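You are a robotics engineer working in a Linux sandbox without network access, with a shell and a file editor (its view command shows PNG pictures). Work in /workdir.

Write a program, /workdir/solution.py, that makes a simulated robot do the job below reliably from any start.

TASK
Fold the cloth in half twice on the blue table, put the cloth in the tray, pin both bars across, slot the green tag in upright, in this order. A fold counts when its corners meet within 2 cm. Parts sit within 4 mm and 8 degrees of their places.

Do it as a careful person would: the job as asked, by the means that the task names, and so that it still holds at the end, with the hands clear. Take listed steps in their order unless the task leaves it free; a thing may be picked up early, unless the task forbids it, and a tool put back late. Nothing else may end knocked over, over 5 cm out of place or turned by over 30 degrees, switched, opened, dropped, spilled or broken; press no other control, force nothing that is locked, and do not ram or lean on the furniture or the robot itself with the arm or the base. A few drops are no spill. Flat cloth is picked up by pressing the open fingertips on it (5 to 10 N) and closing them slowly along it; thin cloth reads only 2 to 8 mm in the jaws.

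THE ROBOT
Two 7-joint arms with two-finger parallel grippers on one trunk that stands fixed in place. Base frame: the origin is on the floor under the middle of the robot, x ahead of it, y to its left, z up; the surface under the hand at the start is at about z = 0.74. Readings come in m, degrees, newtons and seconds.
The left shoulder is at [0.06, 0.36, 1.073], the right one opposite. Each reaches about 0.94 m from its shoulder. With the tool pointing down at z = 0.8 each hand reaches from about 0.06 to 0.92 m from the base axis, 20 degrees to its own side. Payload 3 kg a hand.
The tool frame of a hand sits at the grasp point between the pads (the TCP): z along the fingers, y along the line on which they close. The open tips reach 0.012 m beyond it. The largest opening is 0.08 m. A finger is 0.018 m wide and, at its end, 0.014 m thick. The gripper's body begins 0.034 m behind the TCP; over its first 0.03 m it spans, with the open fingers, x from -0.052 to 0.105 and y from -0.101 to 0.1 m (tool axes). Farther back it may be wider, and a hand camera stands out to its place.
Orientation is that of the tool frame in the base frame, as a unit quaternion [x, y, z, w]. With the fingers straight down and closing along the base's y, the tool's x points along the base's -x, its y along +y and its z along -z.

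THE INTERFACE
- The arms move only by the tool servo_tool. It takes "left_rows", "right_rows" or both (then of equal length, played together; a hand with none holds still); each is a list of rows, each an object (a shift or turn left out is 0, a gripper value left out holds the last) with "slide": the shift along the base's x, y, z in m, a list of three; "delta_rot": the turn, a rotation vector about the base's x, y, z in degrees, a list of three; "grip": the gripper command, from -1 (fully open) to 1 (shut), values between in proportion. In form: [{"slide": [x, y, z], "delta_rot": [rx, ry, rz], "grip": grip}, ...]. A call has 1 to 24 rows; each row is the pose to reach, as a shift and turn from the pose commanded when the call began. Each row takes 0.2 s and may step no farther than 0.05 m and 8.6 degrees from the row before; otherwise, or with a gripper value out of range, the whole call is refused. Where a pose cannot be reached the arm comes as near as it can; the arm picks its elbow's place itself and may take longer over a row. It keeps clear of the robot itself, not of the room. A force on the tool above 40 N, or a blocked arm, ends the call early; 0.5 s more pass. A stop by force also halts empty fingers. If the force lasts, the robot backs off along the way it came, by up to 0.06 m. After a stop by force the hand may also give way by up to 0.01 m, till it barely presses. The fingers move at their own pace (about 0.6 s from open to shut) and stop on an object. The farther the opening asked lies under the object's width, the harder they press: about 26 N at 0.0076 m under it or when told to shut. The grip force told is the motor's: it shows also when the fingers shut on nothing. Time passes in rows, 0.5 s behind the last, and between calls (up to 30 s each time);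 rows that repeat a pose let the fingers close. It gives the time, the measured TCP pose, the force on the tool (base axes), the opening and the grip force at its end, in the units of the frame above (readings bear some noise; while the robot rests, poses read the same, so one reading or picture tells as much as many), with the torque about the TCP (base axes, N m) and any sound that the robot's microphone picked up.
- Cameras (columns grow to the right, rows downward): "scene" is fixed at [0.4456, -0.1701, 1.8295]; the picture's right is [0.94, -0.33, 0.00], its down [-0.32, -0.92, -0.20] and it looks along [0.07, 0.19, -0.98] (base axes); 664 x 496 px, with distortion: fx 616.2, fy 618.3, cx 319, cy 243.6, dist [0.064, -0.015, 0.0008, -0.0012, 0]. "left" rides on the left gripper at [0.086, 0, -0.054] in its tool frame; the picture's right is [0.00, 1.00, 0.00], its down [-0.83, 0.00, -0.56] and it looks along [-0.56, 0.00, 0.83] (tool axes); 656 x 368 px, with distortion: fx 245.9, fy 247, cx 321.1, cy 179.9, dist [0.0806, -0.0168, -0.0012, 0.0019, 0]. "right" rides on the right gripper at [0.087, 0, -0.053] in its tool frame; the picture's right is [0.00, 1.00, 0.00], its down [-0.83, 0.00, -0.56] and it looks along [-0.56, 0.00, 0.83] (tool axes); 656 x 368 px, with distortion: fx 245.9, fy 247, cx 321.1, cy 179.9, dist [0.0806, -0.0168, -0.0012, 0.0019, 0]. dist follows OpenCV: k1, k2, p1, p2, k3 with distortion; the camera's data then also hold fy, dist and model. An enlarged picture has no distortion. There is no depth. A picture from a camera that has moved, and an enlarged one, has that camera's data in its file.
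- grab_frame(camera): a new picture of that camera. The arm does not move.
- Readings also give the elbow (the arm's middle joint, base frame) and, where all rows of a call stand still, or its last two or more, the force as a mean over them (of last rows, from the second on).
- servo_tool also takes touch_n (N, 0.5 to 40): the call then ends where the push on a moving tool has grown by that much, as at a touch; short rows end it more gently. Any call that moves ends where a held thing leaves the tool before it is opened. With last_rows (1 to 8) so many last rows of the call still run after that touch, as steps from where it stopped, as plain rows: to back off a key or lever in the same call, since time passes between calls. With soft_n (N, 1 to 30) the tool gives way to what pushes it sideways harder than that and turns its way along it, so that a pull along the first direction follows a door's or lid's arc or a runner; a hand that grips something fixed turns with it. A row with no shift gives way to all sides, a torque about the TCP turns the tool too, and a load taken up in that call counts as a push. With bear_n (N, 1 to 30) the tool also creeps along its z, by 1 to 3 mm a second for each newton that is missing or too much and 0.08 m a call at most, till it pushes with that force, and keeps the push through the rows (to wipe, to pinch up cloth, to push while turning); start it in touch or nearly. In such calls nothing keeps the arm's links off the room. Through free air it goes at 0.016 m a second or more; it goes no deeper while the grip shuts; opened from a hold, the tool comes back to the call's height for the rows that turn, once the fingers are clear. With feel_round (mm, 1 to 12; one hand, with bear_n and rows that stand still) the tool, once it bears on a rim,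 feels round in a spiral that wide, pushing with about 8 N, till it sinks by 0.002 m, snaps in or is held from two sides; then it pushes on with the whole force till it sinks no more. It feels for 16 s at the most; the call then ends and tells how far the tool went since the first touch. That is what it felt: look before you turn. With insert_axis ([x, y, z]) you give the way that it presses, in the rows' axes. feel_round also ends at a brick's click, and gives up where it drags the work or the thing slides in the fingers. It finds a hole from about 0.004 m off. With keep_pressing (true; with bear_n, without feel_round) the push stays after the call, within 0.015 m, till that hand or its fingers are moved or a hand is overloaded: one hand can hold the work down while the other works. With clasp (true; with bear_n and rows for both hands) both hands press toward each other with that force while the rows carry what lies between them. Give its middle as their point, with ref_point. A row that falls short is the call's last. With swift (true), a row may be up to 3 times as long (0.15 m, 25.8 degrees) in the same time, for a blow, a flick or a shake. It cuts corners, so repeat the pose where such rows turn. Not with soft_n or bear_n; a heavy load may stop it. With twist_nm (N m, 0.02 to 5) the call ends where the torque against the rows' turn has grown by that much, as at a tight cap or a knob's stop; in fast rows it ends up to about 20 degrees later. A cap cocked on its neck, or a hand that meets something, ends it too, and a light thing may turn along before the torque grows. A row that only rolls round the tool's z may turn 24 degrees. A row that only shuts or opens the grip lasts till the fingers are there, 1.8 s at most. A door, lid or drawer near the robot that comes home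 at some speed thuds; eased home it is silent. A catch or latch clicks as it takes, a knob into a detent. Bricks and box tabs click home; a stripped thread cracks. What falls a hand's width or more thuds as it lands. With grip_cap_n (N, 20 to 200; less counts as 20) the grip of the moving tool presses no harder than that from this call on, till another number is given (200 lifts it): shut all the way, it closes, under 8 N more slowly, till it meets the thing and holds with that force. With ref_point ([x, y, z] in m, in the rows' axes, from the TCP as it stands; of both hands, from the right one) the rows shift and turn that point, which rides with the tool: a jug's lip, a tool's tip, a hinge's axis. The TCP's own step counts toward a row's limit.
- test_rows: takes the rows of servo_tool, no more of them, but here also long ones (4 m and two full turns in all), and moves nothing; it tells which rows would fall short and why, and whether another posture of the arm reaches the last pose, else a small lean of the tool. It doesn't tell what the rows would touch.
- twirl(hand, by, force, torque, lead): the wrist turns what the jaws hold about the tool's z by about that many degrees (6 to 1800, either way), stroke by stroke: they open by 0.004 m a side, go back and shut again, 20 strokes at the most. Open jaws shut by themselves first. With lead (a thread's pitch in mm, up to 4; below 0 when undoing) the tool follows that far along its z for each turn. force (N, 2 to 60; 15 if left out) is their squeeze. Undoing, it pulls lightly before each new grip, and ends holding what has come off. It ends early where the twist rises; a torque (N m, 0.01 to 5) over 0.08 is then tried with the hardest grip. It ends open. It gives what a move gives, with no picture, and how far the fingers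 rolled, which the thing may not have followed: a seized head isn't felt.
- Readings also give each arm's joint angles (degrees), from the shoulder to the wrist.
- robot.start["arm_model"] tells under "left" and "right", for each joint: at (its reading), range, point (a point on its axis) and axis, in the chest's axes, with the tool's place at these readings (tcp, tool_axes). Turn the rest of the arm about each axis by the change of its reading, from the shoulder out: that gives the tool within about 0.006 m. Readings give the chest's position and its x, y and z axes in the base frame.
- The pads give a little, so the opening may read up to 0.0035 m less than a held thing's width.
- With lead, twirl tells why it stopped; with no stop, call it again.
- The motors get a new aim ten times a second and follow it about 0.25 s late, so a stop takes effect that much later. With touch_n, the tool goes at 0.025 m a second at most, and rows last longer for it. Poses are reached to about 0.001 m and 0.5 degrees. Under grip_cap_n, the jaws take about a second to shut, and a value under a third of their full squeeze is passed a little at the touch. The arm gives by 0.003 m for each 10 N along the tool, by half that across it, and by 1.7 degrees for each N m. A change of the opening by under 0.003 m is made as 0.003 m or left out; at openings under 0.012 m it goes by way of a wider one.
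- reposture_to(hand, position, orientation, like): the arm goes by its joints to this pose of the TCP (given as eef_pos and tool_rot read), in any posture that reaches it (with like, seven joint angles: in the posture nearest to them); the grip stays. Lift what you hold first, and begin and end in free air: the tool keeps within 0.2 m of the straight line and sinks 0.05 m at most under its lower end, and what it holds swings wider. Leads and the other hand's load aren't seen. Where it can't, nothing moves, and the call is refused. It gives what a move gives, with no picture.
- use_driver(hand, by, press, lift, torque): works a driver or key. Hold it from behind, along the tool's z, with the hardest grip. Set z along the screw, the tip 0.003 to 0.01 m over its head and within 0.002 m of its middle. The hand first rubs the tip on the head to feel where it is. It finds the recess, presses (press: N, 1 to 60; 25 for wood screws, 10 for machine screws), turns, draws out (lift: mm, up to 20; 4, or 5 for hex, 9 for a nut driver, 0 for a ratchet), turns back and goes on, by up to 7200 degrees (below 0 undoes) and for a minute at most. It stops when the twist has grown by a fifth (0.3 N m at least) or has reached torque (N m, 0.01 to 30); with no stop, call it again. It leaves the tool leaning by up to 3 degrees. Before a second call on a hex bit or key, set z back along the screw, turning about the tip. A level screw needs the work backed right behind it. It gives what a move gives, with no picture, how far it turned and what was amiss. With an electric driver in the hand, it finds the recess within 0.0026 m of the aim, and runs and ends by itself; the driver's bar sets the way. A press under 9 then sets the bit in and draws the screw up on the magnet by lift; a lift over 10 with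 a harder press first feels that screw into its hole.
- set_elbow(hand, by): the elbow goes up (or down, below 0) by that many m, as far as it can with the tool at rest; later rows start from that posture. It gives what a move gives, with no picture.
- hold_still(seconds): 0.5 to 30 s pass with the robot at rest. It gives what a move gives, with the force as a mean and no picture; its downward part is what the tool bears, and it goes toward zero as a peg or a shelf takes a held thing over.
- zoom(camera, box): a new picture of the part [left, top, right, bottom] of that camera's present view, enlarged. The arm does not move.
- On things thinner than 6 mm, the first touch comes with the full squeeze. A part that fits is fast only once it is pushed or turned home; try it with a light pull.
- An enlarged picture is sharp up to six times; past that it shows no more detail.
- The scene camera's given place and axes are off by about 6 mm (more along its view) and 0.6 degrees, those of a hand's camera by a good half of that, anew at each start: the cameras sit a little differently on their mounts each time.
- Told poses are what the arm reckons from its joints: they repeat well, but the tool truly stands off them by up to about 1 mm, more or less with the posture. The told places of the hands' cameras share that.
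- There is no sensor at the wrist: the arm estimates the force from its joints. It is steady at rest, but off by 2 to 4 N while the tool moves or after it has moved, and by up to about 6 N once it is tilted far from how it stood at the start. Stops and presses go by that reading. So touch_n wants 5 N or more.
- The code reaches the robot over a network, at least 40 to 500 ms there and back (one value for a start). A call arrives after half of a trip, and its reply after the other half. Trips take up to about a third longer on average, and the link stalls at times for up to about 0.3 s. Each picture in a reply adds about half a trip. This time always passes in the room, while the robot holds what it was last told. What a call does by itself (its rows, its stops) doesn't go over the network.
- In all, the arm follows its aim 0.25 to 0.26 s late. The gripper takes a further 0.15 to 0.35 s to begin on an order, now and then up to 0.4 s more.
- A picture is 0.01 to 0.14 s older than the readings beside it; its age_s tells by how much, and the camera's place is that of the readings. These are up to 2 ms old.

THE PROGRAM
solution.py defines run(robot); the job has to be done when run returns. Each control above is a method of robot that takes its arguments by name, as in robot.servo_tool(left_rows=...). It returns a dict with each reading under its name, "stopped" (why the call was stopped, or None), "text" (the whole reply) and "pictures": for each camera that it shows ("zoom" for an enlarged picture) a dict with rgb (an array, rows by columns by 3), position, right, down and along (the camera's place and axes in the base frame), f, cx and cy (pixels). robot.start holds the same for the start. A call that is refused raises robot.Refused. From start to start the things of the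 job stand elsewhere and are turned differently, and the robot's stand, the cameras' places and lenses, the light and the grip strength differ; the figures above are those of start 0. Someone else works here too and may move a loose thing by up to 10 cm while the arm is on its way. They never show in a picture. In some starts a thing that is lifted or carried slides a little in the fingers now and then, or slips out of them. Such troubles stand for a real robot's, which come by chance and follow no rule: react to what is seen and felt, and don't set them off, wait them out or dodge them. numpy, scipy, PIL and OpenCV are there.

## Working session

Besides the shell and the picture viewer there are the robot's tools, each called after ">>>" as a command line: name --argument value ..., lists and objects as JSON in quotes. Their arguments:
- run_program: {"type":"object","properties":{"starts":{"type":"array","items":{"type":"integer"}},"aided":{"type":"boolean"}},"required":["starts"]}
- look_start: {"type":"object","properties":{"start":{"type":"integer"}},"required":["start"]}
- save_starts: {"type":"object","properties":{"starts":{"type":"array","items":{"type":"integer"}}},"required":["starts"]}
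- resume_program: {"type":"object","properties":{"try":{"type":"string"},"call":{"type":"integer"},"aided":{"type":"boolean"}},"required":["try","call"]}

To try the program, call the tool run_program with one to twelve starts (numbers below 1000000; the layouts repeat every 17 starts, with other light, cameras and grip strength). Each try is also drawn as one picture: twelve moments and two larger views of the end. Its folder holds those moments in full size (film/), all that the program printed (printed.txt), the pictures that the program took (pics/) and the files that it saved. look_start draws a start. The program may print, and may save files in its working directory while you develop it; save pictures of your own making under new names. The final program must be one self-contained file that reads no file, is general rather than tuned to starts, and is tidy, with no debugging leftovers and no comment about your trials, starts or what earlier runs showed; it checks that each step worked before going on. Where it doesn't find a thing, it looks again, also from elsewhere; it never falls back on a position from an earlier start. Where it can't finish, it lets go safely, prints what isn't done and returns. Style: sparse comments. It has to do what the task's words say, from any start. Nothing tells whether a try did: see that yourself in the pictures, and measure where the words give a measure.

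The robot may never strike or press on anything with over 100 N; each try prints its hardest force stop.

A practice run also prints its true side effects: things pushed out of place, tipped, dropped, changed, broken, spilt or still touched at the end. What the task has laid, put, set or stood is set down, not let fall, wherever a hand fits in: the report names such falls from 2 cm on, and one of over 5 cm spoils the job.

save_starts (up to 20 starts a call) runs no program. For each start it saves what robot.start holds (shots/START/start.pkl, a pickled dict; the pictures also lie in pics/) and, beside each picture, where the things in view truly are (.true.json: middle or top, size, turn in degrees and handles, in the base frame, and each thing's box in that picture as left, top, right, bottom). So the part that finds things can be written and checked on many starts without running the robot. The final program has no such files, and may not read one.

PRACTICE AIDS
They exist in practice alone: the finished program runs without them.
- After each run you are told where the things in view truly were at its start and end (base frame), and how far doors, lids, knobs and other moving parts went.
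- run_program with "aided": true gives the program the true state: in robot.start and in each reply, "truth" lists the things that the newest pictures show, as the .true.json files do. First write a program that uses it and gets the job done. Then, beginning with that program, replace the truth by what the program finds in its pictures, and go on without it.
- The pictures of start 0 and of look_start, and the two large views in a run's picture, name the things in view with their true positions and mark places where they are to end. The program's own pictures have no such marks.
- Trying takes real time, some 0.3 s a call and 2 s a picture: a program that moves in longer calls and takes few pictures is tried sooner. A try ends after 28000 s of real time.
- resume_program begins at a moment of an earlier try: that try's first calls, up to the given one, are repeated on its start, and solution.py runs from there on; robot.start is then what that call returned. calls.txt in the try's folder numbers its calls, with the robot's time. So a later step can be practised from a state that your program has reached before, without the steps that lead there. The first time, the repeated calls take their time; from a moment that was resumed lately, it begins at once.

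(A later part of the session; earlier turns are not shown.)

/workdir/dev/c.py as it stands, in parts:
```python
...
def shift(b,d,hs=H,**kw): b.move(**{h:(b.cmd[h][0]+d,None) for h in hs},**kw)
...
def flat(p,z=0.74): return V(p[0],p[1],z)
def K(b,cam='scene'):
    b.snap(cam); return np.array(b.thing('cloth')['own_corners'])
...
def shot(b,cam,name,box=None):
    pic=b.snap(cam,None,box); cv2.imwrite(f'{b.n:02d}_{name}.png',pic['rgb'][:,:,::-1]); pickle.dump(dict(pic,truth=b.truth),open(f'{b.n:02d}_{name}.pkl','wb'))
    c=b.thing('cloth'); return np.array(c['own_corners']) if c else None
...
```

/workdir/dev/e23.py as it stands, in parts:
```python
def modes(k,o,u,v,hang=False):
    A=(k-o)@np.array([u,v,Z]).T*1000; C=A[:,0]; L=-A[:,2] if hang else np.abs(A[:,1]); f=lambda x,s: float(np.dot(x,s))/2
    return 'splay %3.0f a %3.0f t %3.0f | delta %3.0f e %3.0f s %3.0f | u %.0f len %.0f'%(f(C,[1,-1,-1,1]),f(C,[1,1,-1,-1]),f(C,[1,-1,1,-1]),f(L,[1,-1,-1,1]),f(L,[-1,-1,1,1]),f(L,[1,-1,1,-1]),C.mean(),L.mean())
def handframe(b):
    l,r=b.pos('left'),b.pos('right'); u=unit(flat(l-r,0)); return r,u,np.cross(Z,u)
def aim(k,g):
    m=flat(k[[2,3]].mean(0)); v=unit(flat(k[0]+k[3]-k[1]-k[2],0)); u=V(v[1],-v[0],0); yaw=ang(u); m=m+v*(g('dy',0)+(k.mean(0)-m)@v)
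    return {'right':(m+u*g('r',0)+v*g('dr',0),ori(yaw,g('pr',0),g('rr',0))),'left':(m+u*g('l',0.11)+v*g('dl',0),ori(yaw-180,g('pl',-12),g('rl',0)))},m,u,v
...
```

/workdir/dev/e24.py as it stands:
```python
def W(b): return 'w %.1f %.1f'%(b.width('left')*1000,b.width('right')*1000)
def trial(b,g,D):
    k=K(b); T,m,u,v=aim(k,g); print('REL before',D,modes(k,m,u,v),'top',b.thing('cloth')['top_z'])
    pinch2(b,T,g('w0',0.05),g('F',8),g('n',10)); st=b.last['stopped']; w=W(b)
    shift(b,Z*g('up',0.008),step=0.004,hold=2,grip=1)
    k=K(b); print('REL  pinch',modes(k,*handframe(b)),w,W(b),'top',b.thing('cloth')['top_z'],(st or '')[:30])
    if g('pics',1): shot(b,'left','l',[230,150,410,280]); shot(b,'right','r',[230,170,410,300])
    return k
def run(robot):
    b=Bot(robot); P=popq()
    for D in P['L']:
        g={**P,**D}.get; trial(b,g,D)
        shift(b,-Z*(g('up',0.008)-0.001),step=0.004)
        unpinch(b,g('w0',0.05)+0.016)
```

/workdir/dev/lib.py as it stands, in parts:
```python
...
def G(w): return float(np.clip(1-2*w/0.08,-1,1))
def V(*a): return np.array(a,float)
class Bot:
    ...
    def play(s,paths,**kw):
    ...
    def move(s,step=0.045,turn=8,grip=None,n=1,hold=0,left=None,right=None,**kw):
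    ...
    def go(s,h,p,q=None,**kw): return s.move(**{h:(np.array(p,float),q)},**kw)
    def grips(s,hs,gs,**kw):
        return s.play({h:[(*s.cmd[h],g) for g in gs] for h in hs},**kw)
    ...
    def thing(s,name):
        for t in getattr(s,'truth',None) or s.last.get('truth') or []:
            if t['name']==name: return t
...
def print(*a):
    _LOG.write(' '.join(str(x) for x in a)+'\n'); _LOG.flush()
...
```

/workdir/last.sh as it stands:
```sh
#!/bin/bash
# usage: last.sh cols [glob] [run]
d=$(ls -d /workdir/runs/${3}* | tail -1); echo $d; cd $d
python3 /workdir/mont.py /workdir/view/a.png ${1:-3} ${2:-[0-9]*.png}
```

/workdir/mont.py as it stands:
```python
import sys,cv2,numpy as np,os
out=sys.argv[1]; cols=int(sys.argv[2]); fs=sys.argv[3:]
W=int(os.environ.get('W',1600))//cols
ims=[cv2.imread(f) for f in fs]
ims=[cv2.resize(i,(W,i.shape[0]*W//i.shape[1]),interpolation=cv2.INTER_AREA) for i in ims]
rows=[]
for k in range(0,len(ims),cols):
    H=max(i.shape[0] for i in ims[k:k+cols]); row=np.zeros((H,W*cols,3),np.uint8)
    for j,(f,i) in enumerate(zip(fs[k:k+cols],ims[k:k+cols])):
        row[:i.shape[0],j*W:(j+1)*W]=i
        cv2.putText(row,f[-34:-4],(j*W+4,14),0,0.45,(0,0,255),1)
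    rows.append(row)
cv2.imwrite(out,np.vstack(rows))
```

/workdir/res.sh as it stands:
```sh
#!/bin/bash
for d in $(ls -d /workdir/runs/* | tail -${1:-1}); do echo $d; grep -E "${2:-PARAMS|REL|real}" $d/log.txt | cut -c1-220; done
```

>>> resume_program --try "036_start17" --call 19 --aided true

```text
start 17: the program ran to its end; ended at 119 s after 39 calls; force stops 0; side effects: none; picture: runs/049_start17/film.png
truly, at the start (base frame, m): cloth middle [0.53, -0.129, 0.741], its own corners [[0.395, 0.058, 0.741], [0.396, -0.302, 0.742], [0.656, -0.311, 0.741], [0.655, 0.049, 0.741]], 100% lying open; blue table top [0.649, 0.315, 0.74], turned -90.0 degrees; tray top [0.545, 0.215, 0.744], turned -90.0 degrees; keeper bar middle [0.703, -0.179, 0.748], turned -86.0 degrees; keeper bar middle [0.805, -0.166, 0.748], turned -99.0 degrees; green tag middle [0.705, 0.03, 0.78], turned -90.0 degrees; tray middle [0.539, 0.215, 0.767], turned -90.0 degrees; leaflet middle [0.843, 0.325, 0.873], turned -90.0 degrees; red tag middle [0.765, 0.03, 0.78], turned -90.0 degrees; swatch pad middle [0.6, 0.415, 0.752], turned -180.0 degrees; label roll middle [0.898, -0.28, 0.76], turned 90.0 degrees; label roll middle [0.89, -0.205, 0.76], turned 90.0 degrees
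truly, at the end (base frame, m): cloth middle [0.558, 0.22, 0.748], its own corners [[0.498, 0.133, 0.745], [0.46, 0.164, 0.745], [0.438, 0.213, 0.745], [0.482, 0.176, 0.749]], 33% lying open; blue table top [0.649, 0.315, 0.74], turned -90.0 degrees; tray top [0.545, 0.215, 0.744], turned -90.0 degrees; keeper bar middle [0.703, -0.179, 0.748], turned -86.0 degrees; keeper bar middle [0.805, -0.166, 0.748], turned -99.0 degrees; green tag middle [0.705, 0.03, 0.78], turned -90.0 degrees; tray middle [0.539, 0.215, 0.767], turned -90.0 degrees; swatch pad middle [0.6, 0.415, 0.752], turned -180.0 degrees; red tag middle [0.765, 0.03, 0.78], turned -90.0 degrees; leaflet middle [0.843, 0.325, 0.873], turned -90.0 degrees; binding roll middle [0.46, 0.415, 0.756], turned 90.0 degrees; brown mailer right inner wall middle [0.52, 0.514, 0.741], turned to 0.0 degrees (shut 90.0, open 0.0); brown mailer right wall top middle [0.52, 0.545, 0.741], turned to 0.0 degrees (shut 90.0, open 0.0); brown mailer right back ear middle [0.612, 0.582, 0.741], turned to 0.0 degrees (shut 90.0, open 0.0); brown mailer right outer wall middle [0.52, 0.578, 0.741], turned to 0.0 degrees (shut 90.0, open 0.0); label roll middle [0.89, -0.055, 0.76], turned 90.0 degrees
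truly, parts that move: brown mailer right inner wall turns from 90 (shut) to 0 (open) degrees: 0 at the start, 0 to 0 on the way, 0 at the end; brown mailer right wall top turns from 90 (shut) to 0 (open) degrees: 0 at the start, 0 to 0 on the way, 0 at the end; brown mailer right outer wall turns from 90 (shut) to 0 (open) degrees: 0 at the start, 0 to 0 on the way, 0 at the end; brown mailer right front ear turns from 90 (shut) to 0 (open) degrees: -0 at the start, -0 to -0 on the way, -0 at the end; brown mailer right back ear turns from 90 (shut) to 0 (open) degrees: 0 at the start, 0 to 0 on the way, 0 at the end; brown mailer right lid wing turns from 90 (shut) to 0 (open) degrees: 0 at the start, 0 to 0 on the way, 0 at the end
```

```bash
cd /workdir && ./res.sh 1 'REL|>>' && ./last.sh 3
```

```text
/workdir/runs/049_start17
REL before splay  -0 a  -4 t  -2 | delta   0 e   0 s   9 | u -2 len 179
REL  push splay  -1 a  -5 t  -2 | delta -31 e   0 s   8 | u -2 len 164 top 0.766 [2, -82]
REL  tent splay  -1 a  -4 t  -2 | delta -31 e   0 s   8 | u -2 len 165 top 0.766
REL grasp splay   9 a  -9 t  -4 | delta -11 e   3 s   7 | u -23 len 142 w 7.0 11.3 w 3.2 11.3 top 0.769 stopped in row 12 (left hand): the held 
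REL   hang splay -12 a -15 t  -3 | delta -36 e   5 s  -1 | u -4 len 171 w 3.2 11.3 top 0.937 ctr [0.526, -0.147, 0.845] GAP 74
REL flare 46
REL    end splay -28 a -41 t   4 | delta -37 e  13 s   6 | u 19 len 163 w 3.2 11.3 top 0.766 ctr [0.509, -0.079, 0.745] GAP 85
REL  table splay -30 a -41 t   4 | delta -37 e  13 s   6 | u 18 len 164 w 14.2 12.8 top 0.767 ctr [0.508, -0.08, 0.745] GAP 86
REL  hang2 splay -35 a -45 t   3 | delta -46 e  20 s   3 | u 8 len 176 w 5.8 2.9 top 0.977 ctr [0.38, 0.221, 0.883] GAP 106
REL flare 15
REL    end splay -34 a -46 t   3 | delta -40 e  19 s   3 | u 5 len 155 w 5.8 2.9 top 0.784 ctr [0.557, 0.22, 0.751] GAP 100
REL   tray splay -35 a -46 t   3 | delta -40 e  18 s   3 | u 7 len 155 w 29.9 29.9 top 0.766 ctr [0.558, 0.22, 0.748] GAP 100
/workdir/runs/049_start17
```

View /workdir/view/a.png

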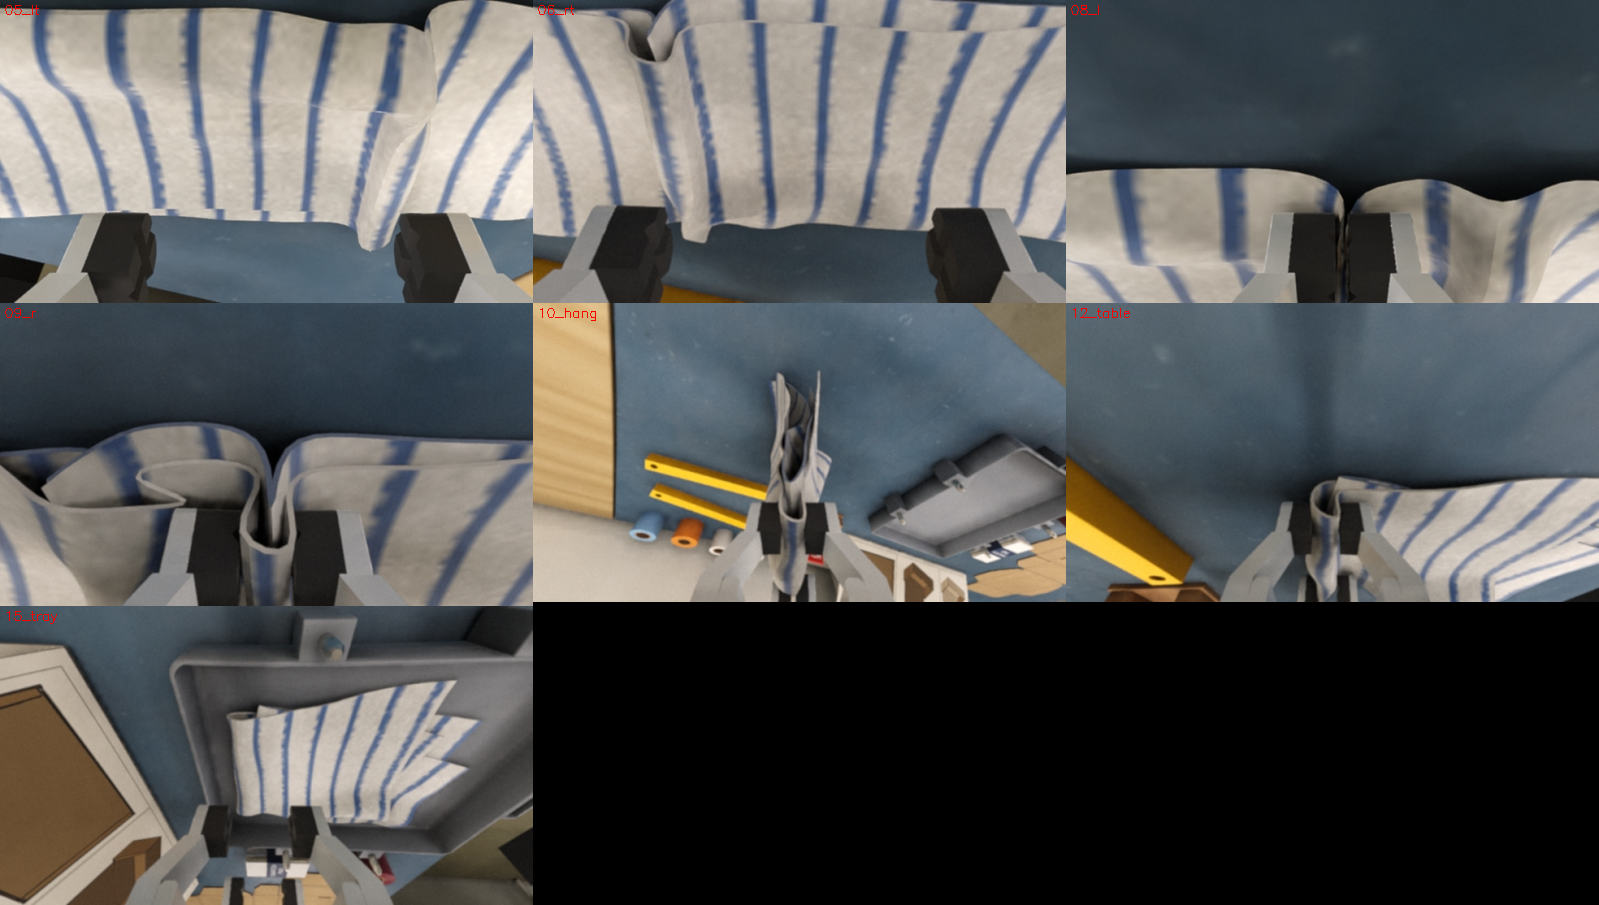

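```bash
cd /workdir && cat > dev/e31.py <<'EOF'
def squeeze(b,T,w0,w1,F,dw=0.005,z0=0.785):
    b.move(**{h:(flat(p,z0),q) for h,(p,q) in T.items()},grip=G(w0))
    b.move(**{h:(flat(p,0.760 if h=='right' else 0.763),q) for h,(p,q) in T.items()},step=0.013)
    for h in T: b.go(h,b.cmd[h][0]-V(0,0,0.014),step=0.002,touch_n=5)
    n=int(round((w0-w1)/dw))
    b.play({h:[(*b.cmd[h],G(w0))]*4+[(*b.cmd[h],G(w0+(w1-w0)*min(1,(i+1)/n))) for i in range(n+2)] for h in T},bear_n=F,grip_cap_n=40 if w1==0 else 200)
def ridge(b,g,m,u,v):
    T=aim(K(b),g)[0]
    squeeze(b,T,g('w0',0.05),g('w1',0.018),g('F',9))
    print('REL  seed',modes(K(b),*handframe(b)),W(b),'top',b.thing('cloth')['top_z'],(b.last['stopped'] or '')[:40])
    if g('pics',1): shot(b,'left','ls',[200,130,440,300]); shot(b,'right','rs',[200,130,440,300])
    shift(b,Z*0.012,step=0.004); b.grips(H,[G(g('w2',0.05))])
    print('REL  free',modes(K(b),*handframe(b)),W(b),'top',b.thing('cloth')['top_z'])
    if g('pics',1): shot(b,'left','lf',[200,130,440,300]); shot(b,'right','rf',[200,130,440,300])
def grasp(b,g,T):
    squeeze(b,T,g('w2',0.05),0,g('F2',5),z0=0.768); w=W(b); st=b.last['stopped']
    shift(b,Z*0.006,step=0.003,hold=2,grip=1)
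    print('REL grasp',modes(K(b),*handframe(b)),w,W(b),'top',b.thing('cloth')['top_z'],(st or '')[:40])
    if g('pics',1): shot(b,'left','l',[200,130,440,300]); shot(b,'right','r',[200,130,440,300])
EOF
./mk.sh dev/c.py dev/e18.py dev/e23.py dev/e24.py dev/e25.py dev/e30.py dev/e31.py
echo "r=0.008,pr=-6,pl=-8,l=0.104,tray=0" > dev/queue.txt
```

```text
(no output)
```

>>> resume_program --try "036_start17" --call 19 --aided true

```text
start 17: the program ran to its end; ended at 89 s after 34 calls; force stops 0; side effects: ticking is still touched; picture: runs/050_start17/film.png
truly, at the start (base frame, m): cloth middle [0.53, -0.129, 0.741], its own corners [[0.395, 0.058, 0.741], [0.396, -0.302, 0.742], [0.656, -0.311, 0.741], [0.655, 0.049, 0.741]], 100% lying open; blue table top [0.649, 0.315, 0.74], turned -90.0 degrees; tray top [0.545, 0.215, 0.744], turned -90.0 degrees; keeper bar middle [0.703, -0.179, 0.748], turned -86.0 degrees; keeper bar middle [0.805, -0.166, 0.748], turned -99.0 degrees; green tag middle [0.705, 0.03, 0.78], turned -90.0 degrees; tray middle [0.539, 0.215, 0.767], turned -90.0 degrees; leaflet middle [0.843, 0.325, 0.873], turned -90.0 degrees; red tag middle [0.765, 0.03, 0.78], turned -90.0 degrees; swatch pad middle [0.6, 0.415, 0.752], turned -180.0 degrees; label roll middle [0.898, -0.28, 0.76], turned 90.0 degrees; label roll middle [0.89, -0.205, 0.76], turned 90.0 degrees
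truly, at the end (base frame, m): cloth middle [0.533, -0.085, 0.746], its own corners [[0.432, -0.167, 0.741], [0.486, -0.131, 0.741], [0.45, -0.109, 0.741], [0.435, -0.151, 0.741]], 27% lying open; blue table top [0.649, 0.315, 0.74], turned -90.0 degrees; tray top [0.545, 0.215, 0.744], turned -90.0 degrees; keeper bar middle [0.703, -0.179, 0.748], turned -86.0 degrees; keeper bar middle [0.805, -0.166, 0.748], turned -99.0 degrees; green tag middle [0.705, 0.03, 0.78], turned -90.0 degrees; red tag middle [0.765, 0.03, 0.78], turned -90.0 degrees; tray middle [0.539, 0.215, 0.767], turned -90.0 degrees; label roll middle [0.89, -0.055, 0.76], turned 90.0 degrees; label roll middle [0.89, -0.205, 0.76], turned 90.0 degrees; label roll middle [0.898, -0.13, 0.76], turned 90.0 degrees; label roll middle [0.898, -0.28, 0.76], turned 90.0 degrees
```

```bash
cd /workdir && ./res.sh 1 'REL|>>' && ./last.sh 4
```

```text
/workdir/runs/050_start17
REL before splay  -0 a  -4 t  -2 | delta   0 e   0 s   9 | u -2 len 179
REL  seed splay  -0 a  -5 t  -3 | delta   1 e   1 s   8 | u -13 len 163 w 17.1 16.5 top 0.768 
REL  free splay  -2 a  -5 t  -2 | delta  -2 e   1 s   8 | u -10 len 171 w 50.5 50.2 top 0.764
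REL grasp splay  -5 a  -8 t  -1 | delta  -6 e   4 s  11 | u -16 len 151 w 11.0 5.2 w 3.8 3.5 top 0.778 stopped in row 13 (right hand): the held
REL   hang splay -34 a -18 t   6 | delta   2 e  11 s  10 | u -1 len 162 w 3.8 3.5 top 0.948 ctr [0.528, -0.137, 0.857] GAP 60
REL flare 28
REL    end splay -41 a -19 t   3 | delta  32 e  17 s  18 | u -3 len 129 w 3.8 3.5 top 0.776 ctr [0.533, -0.086, 0.746] GAP 62
REL  table splay -41 a -18 t   2 | delta  33 e  18 s  20 | u -4 len 129 w 13.6 13.6 top 0.777 ctr [0.532, -0.086, 0.746] GAP 65
/workdir/runs/050_start17
```

View /workdir/view/a.png

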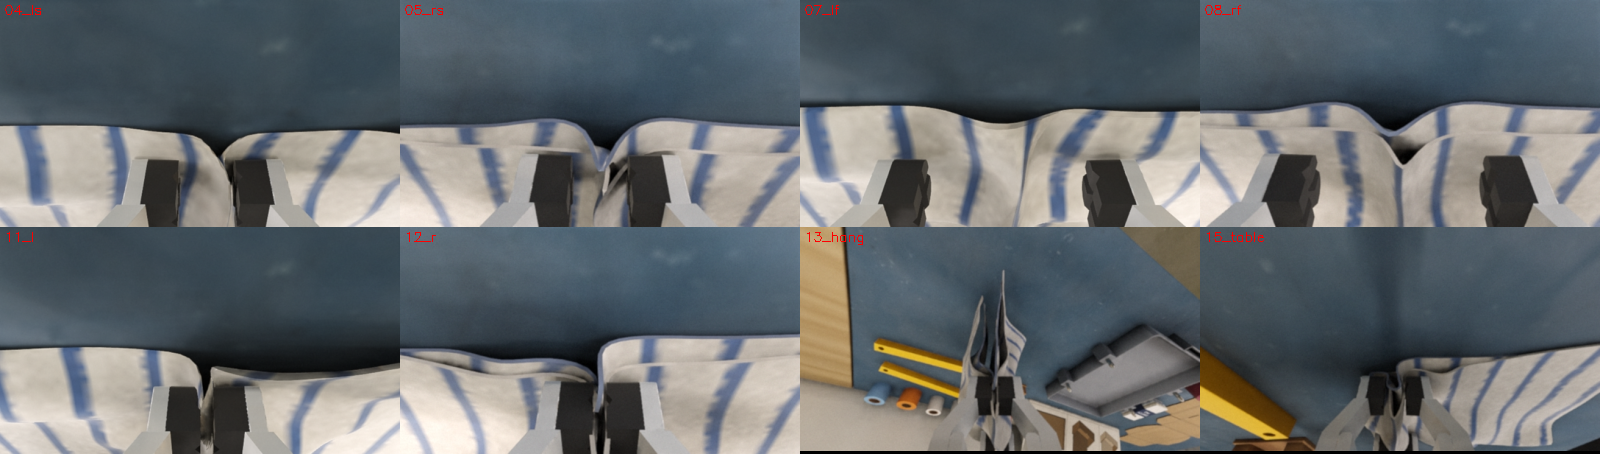

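```bash
cd /workdir && ls runs/050_start17/film runs/050_start17/pics; tail -12 runs/050_start17/log.txt | cut -c1-200; grep -n "left the tool" -B3 -A2 runs/025_start2/log.txt | cut -c1-260 | head -30; python3 mont.py view/a.png 3 $(ls runs/050_start17/film/* | tail -6)
```

```text
runs/050_start17/film:
00_38s.png
01_38s.png
02_38s.png
03_48s.png
04_52s.png
05_52s.png
06_62s.png
07_64s.png
08_73s.png
09_81s.png
10_89s.png
11_89s.png

runs/050_start17/pics:
026_right.json
026_right.png
027_scene.json
027_scene.png
028_scene.json
028_scene.png
035_scene.json
035_scene.png
036_zoom.json
036_zoom.png
037_zoom.json
037_zoom.png
040_scene.json
040_scene.png
041_zoom.json
041_zoom.png
042_zoom.json
042_zoom.png
043_scene.json
043_scene.png
051_scene.json
051_scene.png
052_zoom.json
052_zoom.png
053_zoom.json
053_zoom.png
055_right.json
055_right.png
061_scene.json
061_scene.png
063_right.json
063_right.png
t=63.6 l p=[ 0.5605 -0.1078  0.7616] c=[ 0.5606 -0.1079  0.7628] F=[0.4 0.1 0.7] w=0.0038 gf=11.3 | r p=[ 0.4786 -0.1557  0.7614] c=[ 0.4786 -0.1558  0.7619] F=[1.1 0.8 0. ] w=0.0035 gf=29.2 
REL grasp splay  -5 a  -8 t  -1 | delta  -6 e   4 s  11 | u -16 len 151 w 11.0 5.2 w 3.8 3.5 top 0.778 stopped in row 13 (right hand): the held
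t=68.1 l p=[ 0.5603 -0.1078  0.9321] c=[ 0.5606 -0.1079  0.9328] F=[ 0.4  0.5 -0.1] w=0.0038 gf=11.2 | r p=[ 0.4786 -0.1556  0.9314] c=[ 0.4786 -0.1558  0.9319] F=[0.9 0.3 0.5] w=0.0035 gf=28.9 
REL   hang splay -34 a -18 t   6 | delta   2 e  11 s  10 | u -1 len 162 w 3.8 3.5 top 0.948 ctr [0.528, -0.137, 0.857] GAP 60
REL flare 28
t=73.0 l p=[ 0.3303 -0.043   0.9394] c=[ 0.33   -0.0425  0.9405] F=[ 0.8 -2.5 -0.7] w=0.0038 gf=11.1 | r p=[ 0.3294 -0.1374  0.9385] c=[ 0.33   -0.1375  0.9395] F=[0.2 1.1 0.9] w=0.0035 gf=29.0 
t=78.4 l p=[ 0.509  -0.0432  0.7648] c=[ 0.5088 -0.0425  0.765 ] F=[-0.9 -0.5  2. ] w=0.0038 gf=11.3 | r p=[ 0.5084 -0.1374  0.7632] c=[ 0.5087 -0.1375  0.7641] F=[-0.1  1.4  1.6] w=0.0035 gf=28.9 
t=80.6 l p=[ 0.5803 -0.0431  0.7627] c=[ 0.58   -0.0425  0.7614] F=[-0.6  0.4  5.3] w=0.0038 gf=10.9 | r p=[ 0.5793 -0.1375  0.7601] c=[ 0.58   -0.1375  0.7606] F=[0.8 1.  1.5] w=0.0035 gf=29.2 
REL    end splay -41 a -19 t   3 | delta  32 e  17 s  18 | u -3 len 129 w 3.8 3.5 top 0.776 ctr [0.533, -0.086, 0.746] GAP 62
t=83.2 l p=[ 0.5801 -0.0431  0.7634] c=[ 0.58   -0.0425  0.7614] F=[0.6 1.1 1.5] w=0.0136 gf=0.0 | r p=[ 0.5794 -0.1374  0.7604] c=[ 0.58   -0.1375  0.7606] F=[1.  0.8 1.3] w=0.0136 gf=0.1 
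REL  table splay -41 a -18 t   2 | delta  33 e  18 s  20 | u -4 len 129 w 13.6 13.6 top 0.777 ctr [0.532, -0.086, 0.746] GAP 65
t=89.3 l p=[ 0.58   -0.0431  0.7636] c=[ 0.58   -0.0425  0.7614] F=[0.5 1.2 0.9] w=0.0046 gf=2.8 | r p=[ 0.5796 -0.1374  0.7603] c=[ 0.58   -0.1375  0.7606] F=[0.3 1.  2.6] w=0.0049 gf=4.7 
15-t=45.5 r p=[ 0.7429 -0.3081  0.754 ] c=[ 0.7431 -0.308   0.7545] F=[0.  1.4 0.5] w=0.0503 gf=0.1 
16-t=47.2 r p=[ 0.7427 -0.3085  0.7536] c=[ 0.7431 -0.308   0.7545] F=[0.  1.3 1.2] w=0.0217 gf=26.2 
17-t=48.9 r p=[ 0.7425 -0.3083  0.8534] c=[ 0.7431 -0.308   0.8545] F=[0.8 1.2 0.8] w=0.0217 gf=26.1 
18:t=50.2 r p=[ 0.7378 -0.288   0.8537] c=[ 0.7378 -0.288   0.8537] F=[ 1.8 -0.8  1.3] w=0.0 gf=20.1 stopped in row 4 (right hand): the held thing left the tool; the commanded pose is now the
19-   >> ['heard: thud']
20-t=52.5 r p=[ 0.7295 -0.234   0.7682] c=[ 0.725  -0.2333  0.755 ] F=[ 1.9 -3.4 21. ] w=0.0 gf=20.5 
```

View /workdir/view/a.png

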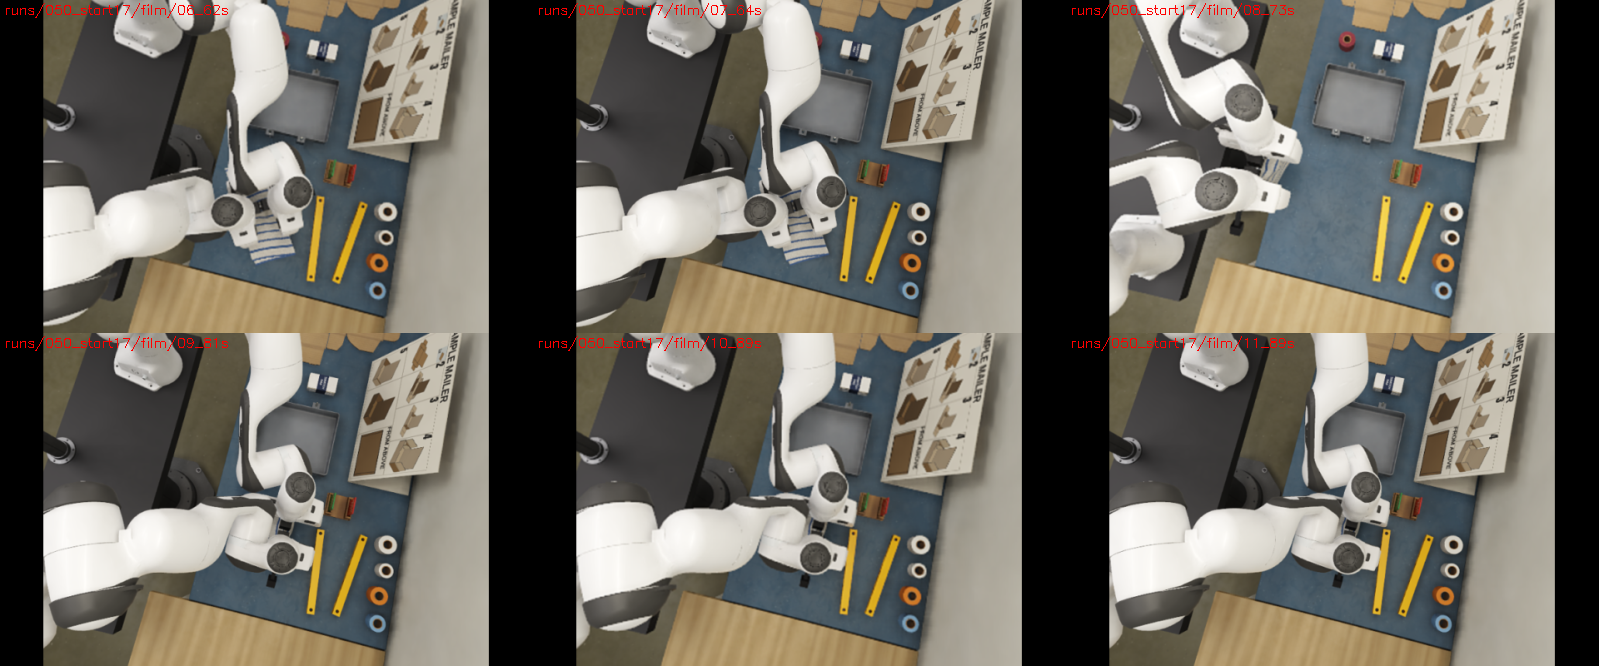

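```bash
cd /workdir && for r in runs/03[3-9]_* runs/04[0-5]_*; do echo "== $r"; grep -hE "PARAMS|REL" $r/log.txt 2>/dev/null | cut -c1-170 | head -14; done | head -150
```

```text
== runs/033_start0
PARAMS {'full': 1}
REL fold1 [[-2, 183, 0], [-4, -175, 1], [0, -183, -1], [7, 175, -1]] L [-9.  9.  1.] R [-4.  8.  2.]
REL pinch w 0.0078 0.0086 [[3, 166, 3], [-3, -151, 3], [2, -162, 1], [11, 157, 1]] L [-8.  9.  2.] R [-5. 11.  2.]
REL hang [[-4, 7, -3], [-6, -7, 9], [6, -5, -4], [3, 5, -1]] splay -1 delta 5 e 6 ctr [ 476. -154.  755.] top 0.94 w 0.0029 0.0049 GAP 18
REL hang [[-4, 5, -3], [-7, -7, 10], [5, -3, -5], [5, 4, -1]] splay 1 delta 5 e 7 ctr [ 646. -165.  754.] top 0.939 w 0.0029 0.0047 GAP 20
REL end [[-5, -7, -1], [-9, -2, 2], [5, 11, 1], [10, -2, 0]] splay 5 delta -9 e 9 ctr [ 610. -162.  742.] top 0.772 w 0.003 0.004 GAP 20
REL drag [[-4, -6, -1], [-11, -4, 2], [4, 11, 1], [10, -1, 0]] splay 6 delta -7 e 10 ctr [ 581. -161.  742.] top 0.772 w 0.003 0.004 GAP 21
REL free [[-4, -7, -1], [-11, -1, 2], [4, 11, 1], [10, -2, 0]] splay 7 delta -10 e 9 ctr [ 584. -160.  742.] top 0.77 w 0.0348 0.035 GAP 21
== runs/034_start0
PARAMS {'full': 1}
REL hang1 N [ -4. 360.  -1.] F [ -5. 348.   0.]
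REL fold1 [[397.0, 58.0, 741.0], [401.0, -302.0, 742.0], [662.0, -302.0, 741.0], [657.0, 46.0, 741.0]] N [ -4. 360.  -1.] F [ -5. 348.   0.]
REL hang [[151, -9, 9], [-152, -68, -9], [-128, 74, -10], [129, 3, 9]] splay -1 a 280 t 24 | delta -0 e -19 s 1 ctr [531. -86. 751.] top 0.886 w 0.0025 0.0023 GAP 310
REL end [[119, 18, 0], [-101, -76, 0], [-114, 33, 0], [96, 24, 1]] splay 18 a 215 t 5 | delta -57 e 42 s 51 ctr [ 569. -141.  741.] top 0.786 w 0.0025 0.0023 GAP 239
REL free [[125, 12, 0], [-104, -66, 0], [-124, 36, 0], [103, 18, 1]] splay 21 a 228 t 1 | delta -55 e 30 s 48 ctr [ 546. -142.  741.] top 0.783 w 0.0355 0.0352 GAP 250
== runs/035_start0
PARAMS {'full': 1}
REL hang1 N [-15.   5.  -3.] F [-13.  12.  -3.]
REL fold1 [[361.0, -84.0, 741.0], [376.0, -95.0, 741.0], [636.0, -94.0, 741.0], [621.0, -79.0, 741.0]] N [-15.  11.   0.] F [-15.  15.   0.]
REL hang [[-11, -4, -5], [6, -4, -3], [10, -1, -6], [-6, 9, 12]] splay -5 a -16 t -1 | delta 7 e -8 s 10 ctr [494. -89. 764.] top 0.889 w 0.0047 0.0023 GAP 26
REL end [[-13, -6, -2], [16, -5, -2], [6, 0, -2], [-10, 11, 7]] splay 4 a -22 t -7 | delta -12 e 5 s -6 ctr [564. -52. 743.] top 0.767 w 0.0042 0.0025 GAP 32
REL free [[-13, -22, 0], [18, 8, 0], [4, 11, 0], [-7, 4, 0]] splay 4 a -21 t -10 | delta -14 e -18 s -12 ctr [552. -53. 741.] top 0.774 w 0.0352 0.0353 GAP 43
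== runs/036_start0
PARAMS {'full': 1, 'w1': 0.075, 'n1': 12, 'oL': -0.004, 'oR': -0.008}
REL hang1 L [15.  5.] R [23. 33.] top 0.871 w 0.0027 0.0029
REL end1 L [-48.  14.] R [-28.  36.] top 0.786 w 0.0027 0.0029
REL fold1 L [-57.  12.] R [-25.  18.] top 0.766 w 0.0395 0.0397
REL hang splay 12 a -40 t -21 | delta 2 e 2 s 2 ctr [ 465. -156.  742.] top 0.767 w 0.0101 0.0103 GAP 333
REL end splay 291 a -10 t -14 | delta -138 e 40 s -16 ctr [ 465. -156.  742.] top 0.767 w 0.0 0.0 GAP 333
REL free splay 291 a -10 t -14 | delta -139 e 41 s -15 ctr [ 465. -156.  742.] top 0.767 w 0.035 0.035 GAP 333
== runs/036_start17
PARAMS {'full': 1, 'pr': -10, 'r': 0}
REL hang1 L [-3. 11.] R [-1. 10.] top 0.88 w 0.0026 0.0026
REL end1 L [-8.  9.] R [-2.  8.] top 0.761 w 0.0026 0.0026
REL fold1 L [-7.  8.] R [-2.  9.] top 0.755 w 0.0397 0.0406
REL hang splay 12 a -11 t -0 | delta 5 e 7 s 9 ctr [ 467. -152.  758.] top 0.937 w 0.0046 0.0052 GAP 29
REL end splay 9 a -10 t -5 | delta -11 e 5 s 1 ctr [ 602. -177.  742.] top 0.769 w 0.0049 0.0038 GAP 20
REL free splay 9 a -9 t -5 | delta -11 e 5 s 1 ctr [ 576. -181.  742.] top 0.769 w 0.0348 0.0348 GAP 20
== runs/037_start17
PARAMS {'lays': [{'zend': 0.757}, {'roll': 20, 'zend': 0.764}, {'run': 0.15, 'drag': 0.05}, {'run': 0.24, 'drag': 0, 'pw': 2}, {'roll': 12, 'zend': 0.758}]}
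REL hang splay -8 a -19 t 5 | delta 7 e 10 s 10 ctr [ 467. -156.  759.] top 0.935 w 0.0043 0.0035 GAP 45
REL end {'zend': 0.757} splay -6 a -19 t 3 | delta -35 e 8 s 6 ctr [ 568. -177.  741.] top 0.768 w 0.0041 0.0038 GAP 50
REL rehang splay -8 a -21 t 5 | delta 2 e 10 s 9 ctr [ 644. -178.  762.] top 0.934 w 0.0035 0.0035 GAP 40
REL end {'roll': 20, 'zend': 0.764} splay -11 a -21 t 5 | delta -32 e 10 s 5 ctr [ 572. -182.  742.] top 0.764 w 0.0038 0.0035 GAP 53
REL rehang splay -6 a -20 t 7 | delta 3 e 11 s 10 ctr [ 652. -178.  761.] top 0.933 w 0.0035 0.0035 GAP 37
REL end {'run': 0.15, 'drag': 0.05} splay -2 a -18 t 4 | delta -31 e 10 s 5 ctr [ 559. -192.  742.] top 0.767 w 0.0026 0.0035 GAP 45
REL rehang splay 16 a -19 t 8 | delta 5 e 10 s 11 ctr [ 648. -174.  762.] top 0.935 w 0.002 0.0035 GAP 43
REL end {'run': 0.24, 'drag': 0, 'pw': 2} splay 12 a -19 t 4 | delta -31 e 10 s 6 ctr [ 546. -174.  741.] top 0.768 w 0.0023 0.0035 GAP 42
REL rehang splay 18 a -19 t 6 | delta 6 e 9 s 10 ctr [ 654. -175.  762.] top 0.934 w 0.002 0.0035 GAP 43
REL end {'roll': 12, 'zend': 0.758} splay 10 a -19 t 2 | delta -27 e 6 s 6 ctr [ 576. -172.  741.] top 0.77 w 0.002 0.0049 GAP 36
REL free splay 11 a -19 t 2 | delta -29 e 7 s 7 ctr [ 574. -173.  741.] top 0.77 w 0.0351 0.0354 GAP 38
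== runs/038_start0
PARAMS {'e': 0.03}
REL pinch w=0.0047 [[-57, 316, 1], [-41, -22, 3], [-41, -27, 1], [-43, 313, 1]] GAP 343
REL mid w=0.0023 [[-7, 1, 1], [9, -205, 113], [-2, -205, 3], [7, -1, 1]] GAP 236
REL end w=0.0023 [[-6, 8, 1], [3, -69, 6], [-8, -173, 2], [9, 5, 1]] GAP 181
REL open [[-6, 8, 1], [-1, -63, 7], [-8, -173, 5], [9, 5, 1]] GAP 181
REL up [[-6, 8, 1], [2, -58, 16], [-8, -173, 4], [9, 5, 1]] GAP 181
REL free top 0.782 [[-6, 8, 1], [2, -58, 15], [-8, -173, 4], [9, 5, 1]] GAP 181
== runs/039_start0
PARAMS {'e': 0.018, 'r0': 4, 'short': 0.038}
REL pinch w=0.0082 [[-51, 345, 2], [-38, -13, 10], [-41, -16, 1], [-41, 335, 1]] GAP 361
REL mid w=0.0017 [[-5, 6, 2], [0, -199, 144], [-31, -245, 1], [5, -5, 1]] GAP 253
REL end w=0.0019 [[-13, 28, 3], [4, -27, 23], [-63, -137, 1], [-4, 17, 1]] GAP 173
REL open [[-13, 28, 2], [3, -25, 13], [-63, -138, 1], [-4, 17, 1]] GAP 174
REL up [[-13, 28, 2], [2, -24, 10], [-63, -138, 1], [-4, 17, 1]] GAP 174
REL free top 0.773 [[-13, 28, 2], [2, -24, 10], [-63, -138, 1], [-4, 17, 1]] GAP 174
== runs/040_start0
PARAMS {'full': 1, 'r': -0.009}
REL hang1 L [-2. 12.] R [-1.  9.] top 0.882 w 0.0025 0.0023
REL fold1 L [-10.   9.] R [-4.  8.] top 0.755 w 0.0405 0.0403
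REL hang splay -11 a -13 t 3 | delta 5 e 13 s 10 ctr [ 470. -153.  759.] top 0.94 w 0.0021 0.0021 GAP 38
REL end splay -11 a -21 t -3 | delta -13 e 16 s -2 ctr [ 588. -160.  742.] top 0.767 w 0.0021 0.0019 GAP 43
REL free splay -7 a -19 t -3 | delta -15 e 18 s -2 ctr [ 589. -171.  741.] top 0.768 w 0.0352 0.035 GAP 41
== runs/040_start17
PARAMS {'full': 1, 'comb': 1, 'r': -0.005, 'l': 0.112}
REL hang1 L [-2. 14.] R [-1. 11.] top 0.881 w 0.0023 0.0023
REL fold1 L [-10.   8.] R [-1.  8.] top 0.755 w 0.0403 0.0403
REL combed L [-10.   9.] R [-3.  7.] top 0.755 w 0.0203 0.0203
REL comb L [-10.   8.] R [-2.  8.] top 0.755 w 0.0203 0.0203
REL hang splay -12 a -9 t -6 | delta 1 e 7 s 6 ctr [ 467. -148.  756.] top 0.933 w 0.0026 0.0032 GAP 27
REL end splay -13 a -11 t -7 | delta -15 e 2 s -1 ctr [ 583. -178.  743.] top 0.768 w 0.0026 0.0026 GAP 29
REL free splay -15 a -10 t -8 | delta -18 e 0 s -2 ctr [ 592. -174.  742.] top 0.771 w 0.0348 0.0348 GAP 31
== runs/041_start17
PARAMS {'s': [0.018, 0.024, 0.012]}
REL before [[-3, 363, 3], [-1, 5, 3], [1, -5, 1], [3, 354, 1]] GAP 367
REL pinch s=0.018 w=0.0739 [[-16, 350, 3], [-14, -9, 3], [-12, -17, 1], [-10, 342, 1]] GAP 367
REL lift w=0.0739 [[-24, 343, 3], [-21, -17, 3], [-19, -24, 1], [-17, 335, 1]] GAP 367
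REL free [[-3, 363, 3], [-1, 3, 3], [1, -5, 1], [3, 354, 1]] GAP 367
REL before [[-3, 363, 3], [-1, 4, 3], [1, -4, 1], [3, 355, 1]] GAP 367
REL pinch s=0.024 w=0.0058 [[-34, 317, 3], [-1, -11, 31], [-21, -15, 1], [-27, 311, 1]] GAP 333
REL lift w=0.0041 [[-43, 308, 3], [3, -11, 75], [-22, -15, 50], [-35, 301, 1]] GAP 330
REL free [[-19, 332, 3], [15, -7, 27], [-6, 5, 1], [-11, 325, 1]] GAP 341
REL before [[-4, 334, 3], [10, -7, 27], [-10, 7, 1], [4, 326, 1]] GAP 341
REL pinch s=0.012 w=0.0513 [[-12, 325, 3], [2, -15, 27], [-18, -1, 1], [-4, 318, 1]] GAP 341
REL lift w=0.0513 [[-19, 318, 3], [-5, -22, 27], [-25, -8, 1], [-12, 311, 1]] GAP 341
REL free [[-4, 334, 3], [10, -7, 27], [-10, 7, 1], [4, 326, 1]] GAP 341
== runs/042_start17
PARAMS {'L': [{'r': 0}, {'r': 0.015}, {'r': 0.015, 'F': 14}, {'r': 0, 'F': 14}, {'r': 0.015, 'w0': 0.065}, {'r': 0.015, 'w0': 0.04}]}
REL before {'r': 0} splay  -0 a  -4 t  -2 | delta   0 e   0 s   9 | u -2 len 179 top 0.755
REL  pinch splay   4 a  -6 t  -3 | delta   6 e   2 s   8 | u -1 len 160 w 2.9 8.1 z [np.float64(0.7565), np.float64(0.7558)] top 0.767 
REL before {'r': 0.015} splay   0 a  -6 t  -3 | delta   0 e   1 s   9 | u -3 len 178 top 0.756
REL  pinch splay  13 a  -6 t  -3 | delta   6 e   1 s   9 | u -13 len 161 w 4.9 8.7 z [np.float64(0.7564), np.float64(0.7561)] top 0.765 
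REL before {'r': 0.015, 'F': 14} splay   0 a  -5 t  -3 | delta   0 e   1 s   8 | u -3 len 178 top 0.756
REL  pinch splay   8 a -10 t  -0 | delta   8 e   7 s  14 | u -20 len 154 w 8.1 3.8 z [np.float64(0.7563), np.float64(0.7546)] top 0.766 
REL before {'r': 0, 'F': 14} splay  -0 a -10 t  -0 | delta   0 e   7 s  13 | u -5 len 175 top 0.759
REL  pinch splay  -2 a -12 t  -6 | delta  -5 e   7 s   6 | u -5 len 156 w 5.2 4.3 z [np.float64(0.7571), np.float64(0.7552)] top 0.761 stopped in row 12 (right hand)
REL before {'r': 0.015, 'w0': 0.065} splay  -0 a -13 t  -6 | delta  -0 e   8 s   5 | u -7 len 175 top 0.756
REL  pinch splay   0 a -13 t -13 | delta  -3 e   6 s  -1 | u -15 len 153 w 2.9 11.3 z [np.float64(0.7565), np.float64(0.755)] top 0.766 
REL before {'r': 0.015, 'w0': 0.04} splay  -0 a -12 t -12 | delta   0 e   5 s  -1 | u -6 len 177 top 0.756
REL  pinch splay  19 a -12 t -13 | delta   5 e   3 s  -1 | u -23 len 161 w 0.0 2.6 z [np.float64(0.7558), np.float64(0.7548)] top 0.764 
== runs/043_start17
PARAMS {'r': 0.01, 'pr': -6, 'pl': -6, 'F': 6, 'L': [{'l': 0.112}, {'l': 0.116}, {'l': 0.12}, {'l': 0.124}, {'l': 0.116, 'w0': 0.06}, {'l': 0.116, 'w0': 0.04}]}
REL before {'l': 0.112} splay  -0 a  -4 t  -2 | delta   0 e   0 s   9 | u -2 len 179 top 0.755
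REL  pinch splay   3 a  -8 t  -2 | delta  10 e   3 s   9 | u -15 len 159 w 1.7 3.8 w 1.7 3.8 top 0.771 
REL before {'l': 0.116} splay   0 a  -9 t  -1 | delta  -0 e   4 s   9 | u -4 len 177 top 0.756
REL  pinch splay   6 a  -8 t  -1 | delta   9 e   3 s  10 | u -14 len 159 w 2.0 4.1 w 2.0 4.1 top 0.771 
REL before {'l': 0.12} splay   0 a -10 t  -1 | delta   0 e   4 s  10 | u -5 len 178 top 0.756
REL  pinch splay   6 a  -9 t  -0 | delta   8 e   3 s  10 | u -13 len 160 w 0.0 10.4 w 0.0 10.4 top 0.772 
REL before {'l': 0.124} splay  -0 a -14 t   1 | delta   0 e   7 s  13 | u -7 len 163 top 0.788
REL  pinch splay  -7 a -22 t  -6 | delta  -0 e  14 s   7 | u -21 len 154 w 44.7 44.9 w 0.0 3.5 top 0.773 stopped in row 4 (left hand): 
REL before {'l': 0.116, 'w0': 0.06} splay   0 a -22 t  -5 | delta   0 e  13 s   8 | u -11 len 162 top 0.771
REL  pinch splay  -1 a -22 t  -7 | delta   1 e  14 s   5 | u -17 len 140 w 1.7 5.2 w 1.7 4.1 top 0.791 
REL before {'l': 0.116, 'w0': 0.04} splay  -0 a -21 t  -7 | delta   0 e  12 s   5 | u -10 len 174 top 0.762
REL  pinch splay -11 a -22 t  -9 | delta  -1 e  15 s   1 | u -33 len 153 w 0.0 4.6 w 0.0 4.6 top 0.774 
== runs/044_start17
PARAMS {'r': 0.01, 'pr': -6, 'pl': -6, 'F': 6, 'l': 0.104}
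REL before {} splay  -0 a  -4 t  -2 | delta   0 e   0 s   9 | u -2 len 179 top 0.755
REL  pinch splay -12 a  -9 t  -1 | delta  -2 e   4 s   7 | u -5 len 165 w 6.4 2.9 w 2.0 2.9 top 0.769 
REL   hang splay -26 a -100 t  16 | delta   2 e  16 s   2 | u 39 len 184 w 2.0 2.9 top 0.936 ctr [0.542, -0.12, 0.828] GAP 142
REL  table splay -39 a -115 t  34 | delta -48 e -15 s  41 | u 56 len 161 w 30.2 29.9 top 0.77 ctr [0.522, -0.084, 0.75] GAP 158
REL  hang2 splay -35 a -73 t  30 | delta  -2 e  19 s   7 | u 49 len 184 w 2.6 2.6 top 0.963 ctr [0.663, 0.246, 0.866] GAP 126
REL   tray splay -35 a -74 t  28 | delta -21 e -11 s  19 | u 44 len 156 w 29.6 29.6 top 0.785 ctr [0.531, 0.241, 0.757] GAP 110
== runs/045_start17
PARAMS {'r': 0.01, 'pr': -6, 'pl': -6, 'F': 9, 'l': 0.104, 'up': 0.003, 'L': [{}, {'rr': 1, 'rl': -1}, {'rr': -1, 'rl': 1}, {'F': 15}]}
REL before {} splay  -0 a  -4 t  -2 | delta   0 e   0 s   9 | u -2 len 179 top 0.755
REL    hover  l roll 0.08 tq 0.09 Fz 1.5 Fv -0.5 z 12.7 | r roll -0.28 tq -0.21 Fz 0.6 Fv 0.5 z 10.4 |
REL    press  l roll -0.06 tq 0.06 Fz 10.1 Fv 1.4 z 5.6 | r roll -0.06 tq -0.00 Fz 8.0 Fv 0.2 z 5.7 |
REL    shut   l roll -0.27 tq 0.05 Fz 9.0 Fv -1.3 z 5.6 | r roll -0.12 tq -0.07 Fz 7.3 Fv -0.9 z 5.6 |
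REL  pinch splay   5 a  -6 t  -3 | delta   7 e   3 s   7 | u -15 len 158 w 6.7 4.6 w 6.4 4.3 top 0.765 
REL before {'rr': 1, 'rl': -1} splay  -0 a  -7 t  -2 | delta   0 e   2 s   8 | u -3 len 179 top 0.756
REL    hover  l roll 0.99 tq 0.00 Fz 0.0 Fv -0.7 z 10.9 | r roll 1.12 tq -0.39 Fz 0.5 Fv 0.5 z 9.2 |
REL    press  l roll 0.38 tq -0.30 Fz 7.7 Fv 0.6 z 5.8 | r roll 0.62 tq -0.41 Fz 7.8 Fv 0.2 z 5.8 |
REL    shut   l roll 0.51 tq 0.07 Fz 1.4 Fv -0.2 z 5.9 | r roll 0.65 tq -0.08 Fz 1.4 Fv 0.1 z 6.2 |
REL  pinch splay   4 a  -7 t  -2 | delta   1 e   1 s   9 | u -8 len 163 w 8.4 7.8 w 3.8 2.9 top 0.766 stopped in row 10 (left hand):
REL before {'rr': -1, 'rl': 1} splay   0 a  -6 t  -2 | delta   0 e   1 s   9 | u -3 len 179 top 0.756
REL    hover  l roll -0.95 tq -0.05 Fz 1.1 Fv 0.2 z 11.9 | r roll -0.67 tq -0.06 Fz 0.7 Fv 0.4 z 8.3 |
REL    press  l roll -0.59 tq 0.37 Fz 8.2 Fv 0.9 z 5.9 | r roll -0.51 tq 0.22 Fz 7.7 Fv -1.2 z 5.8 |
```

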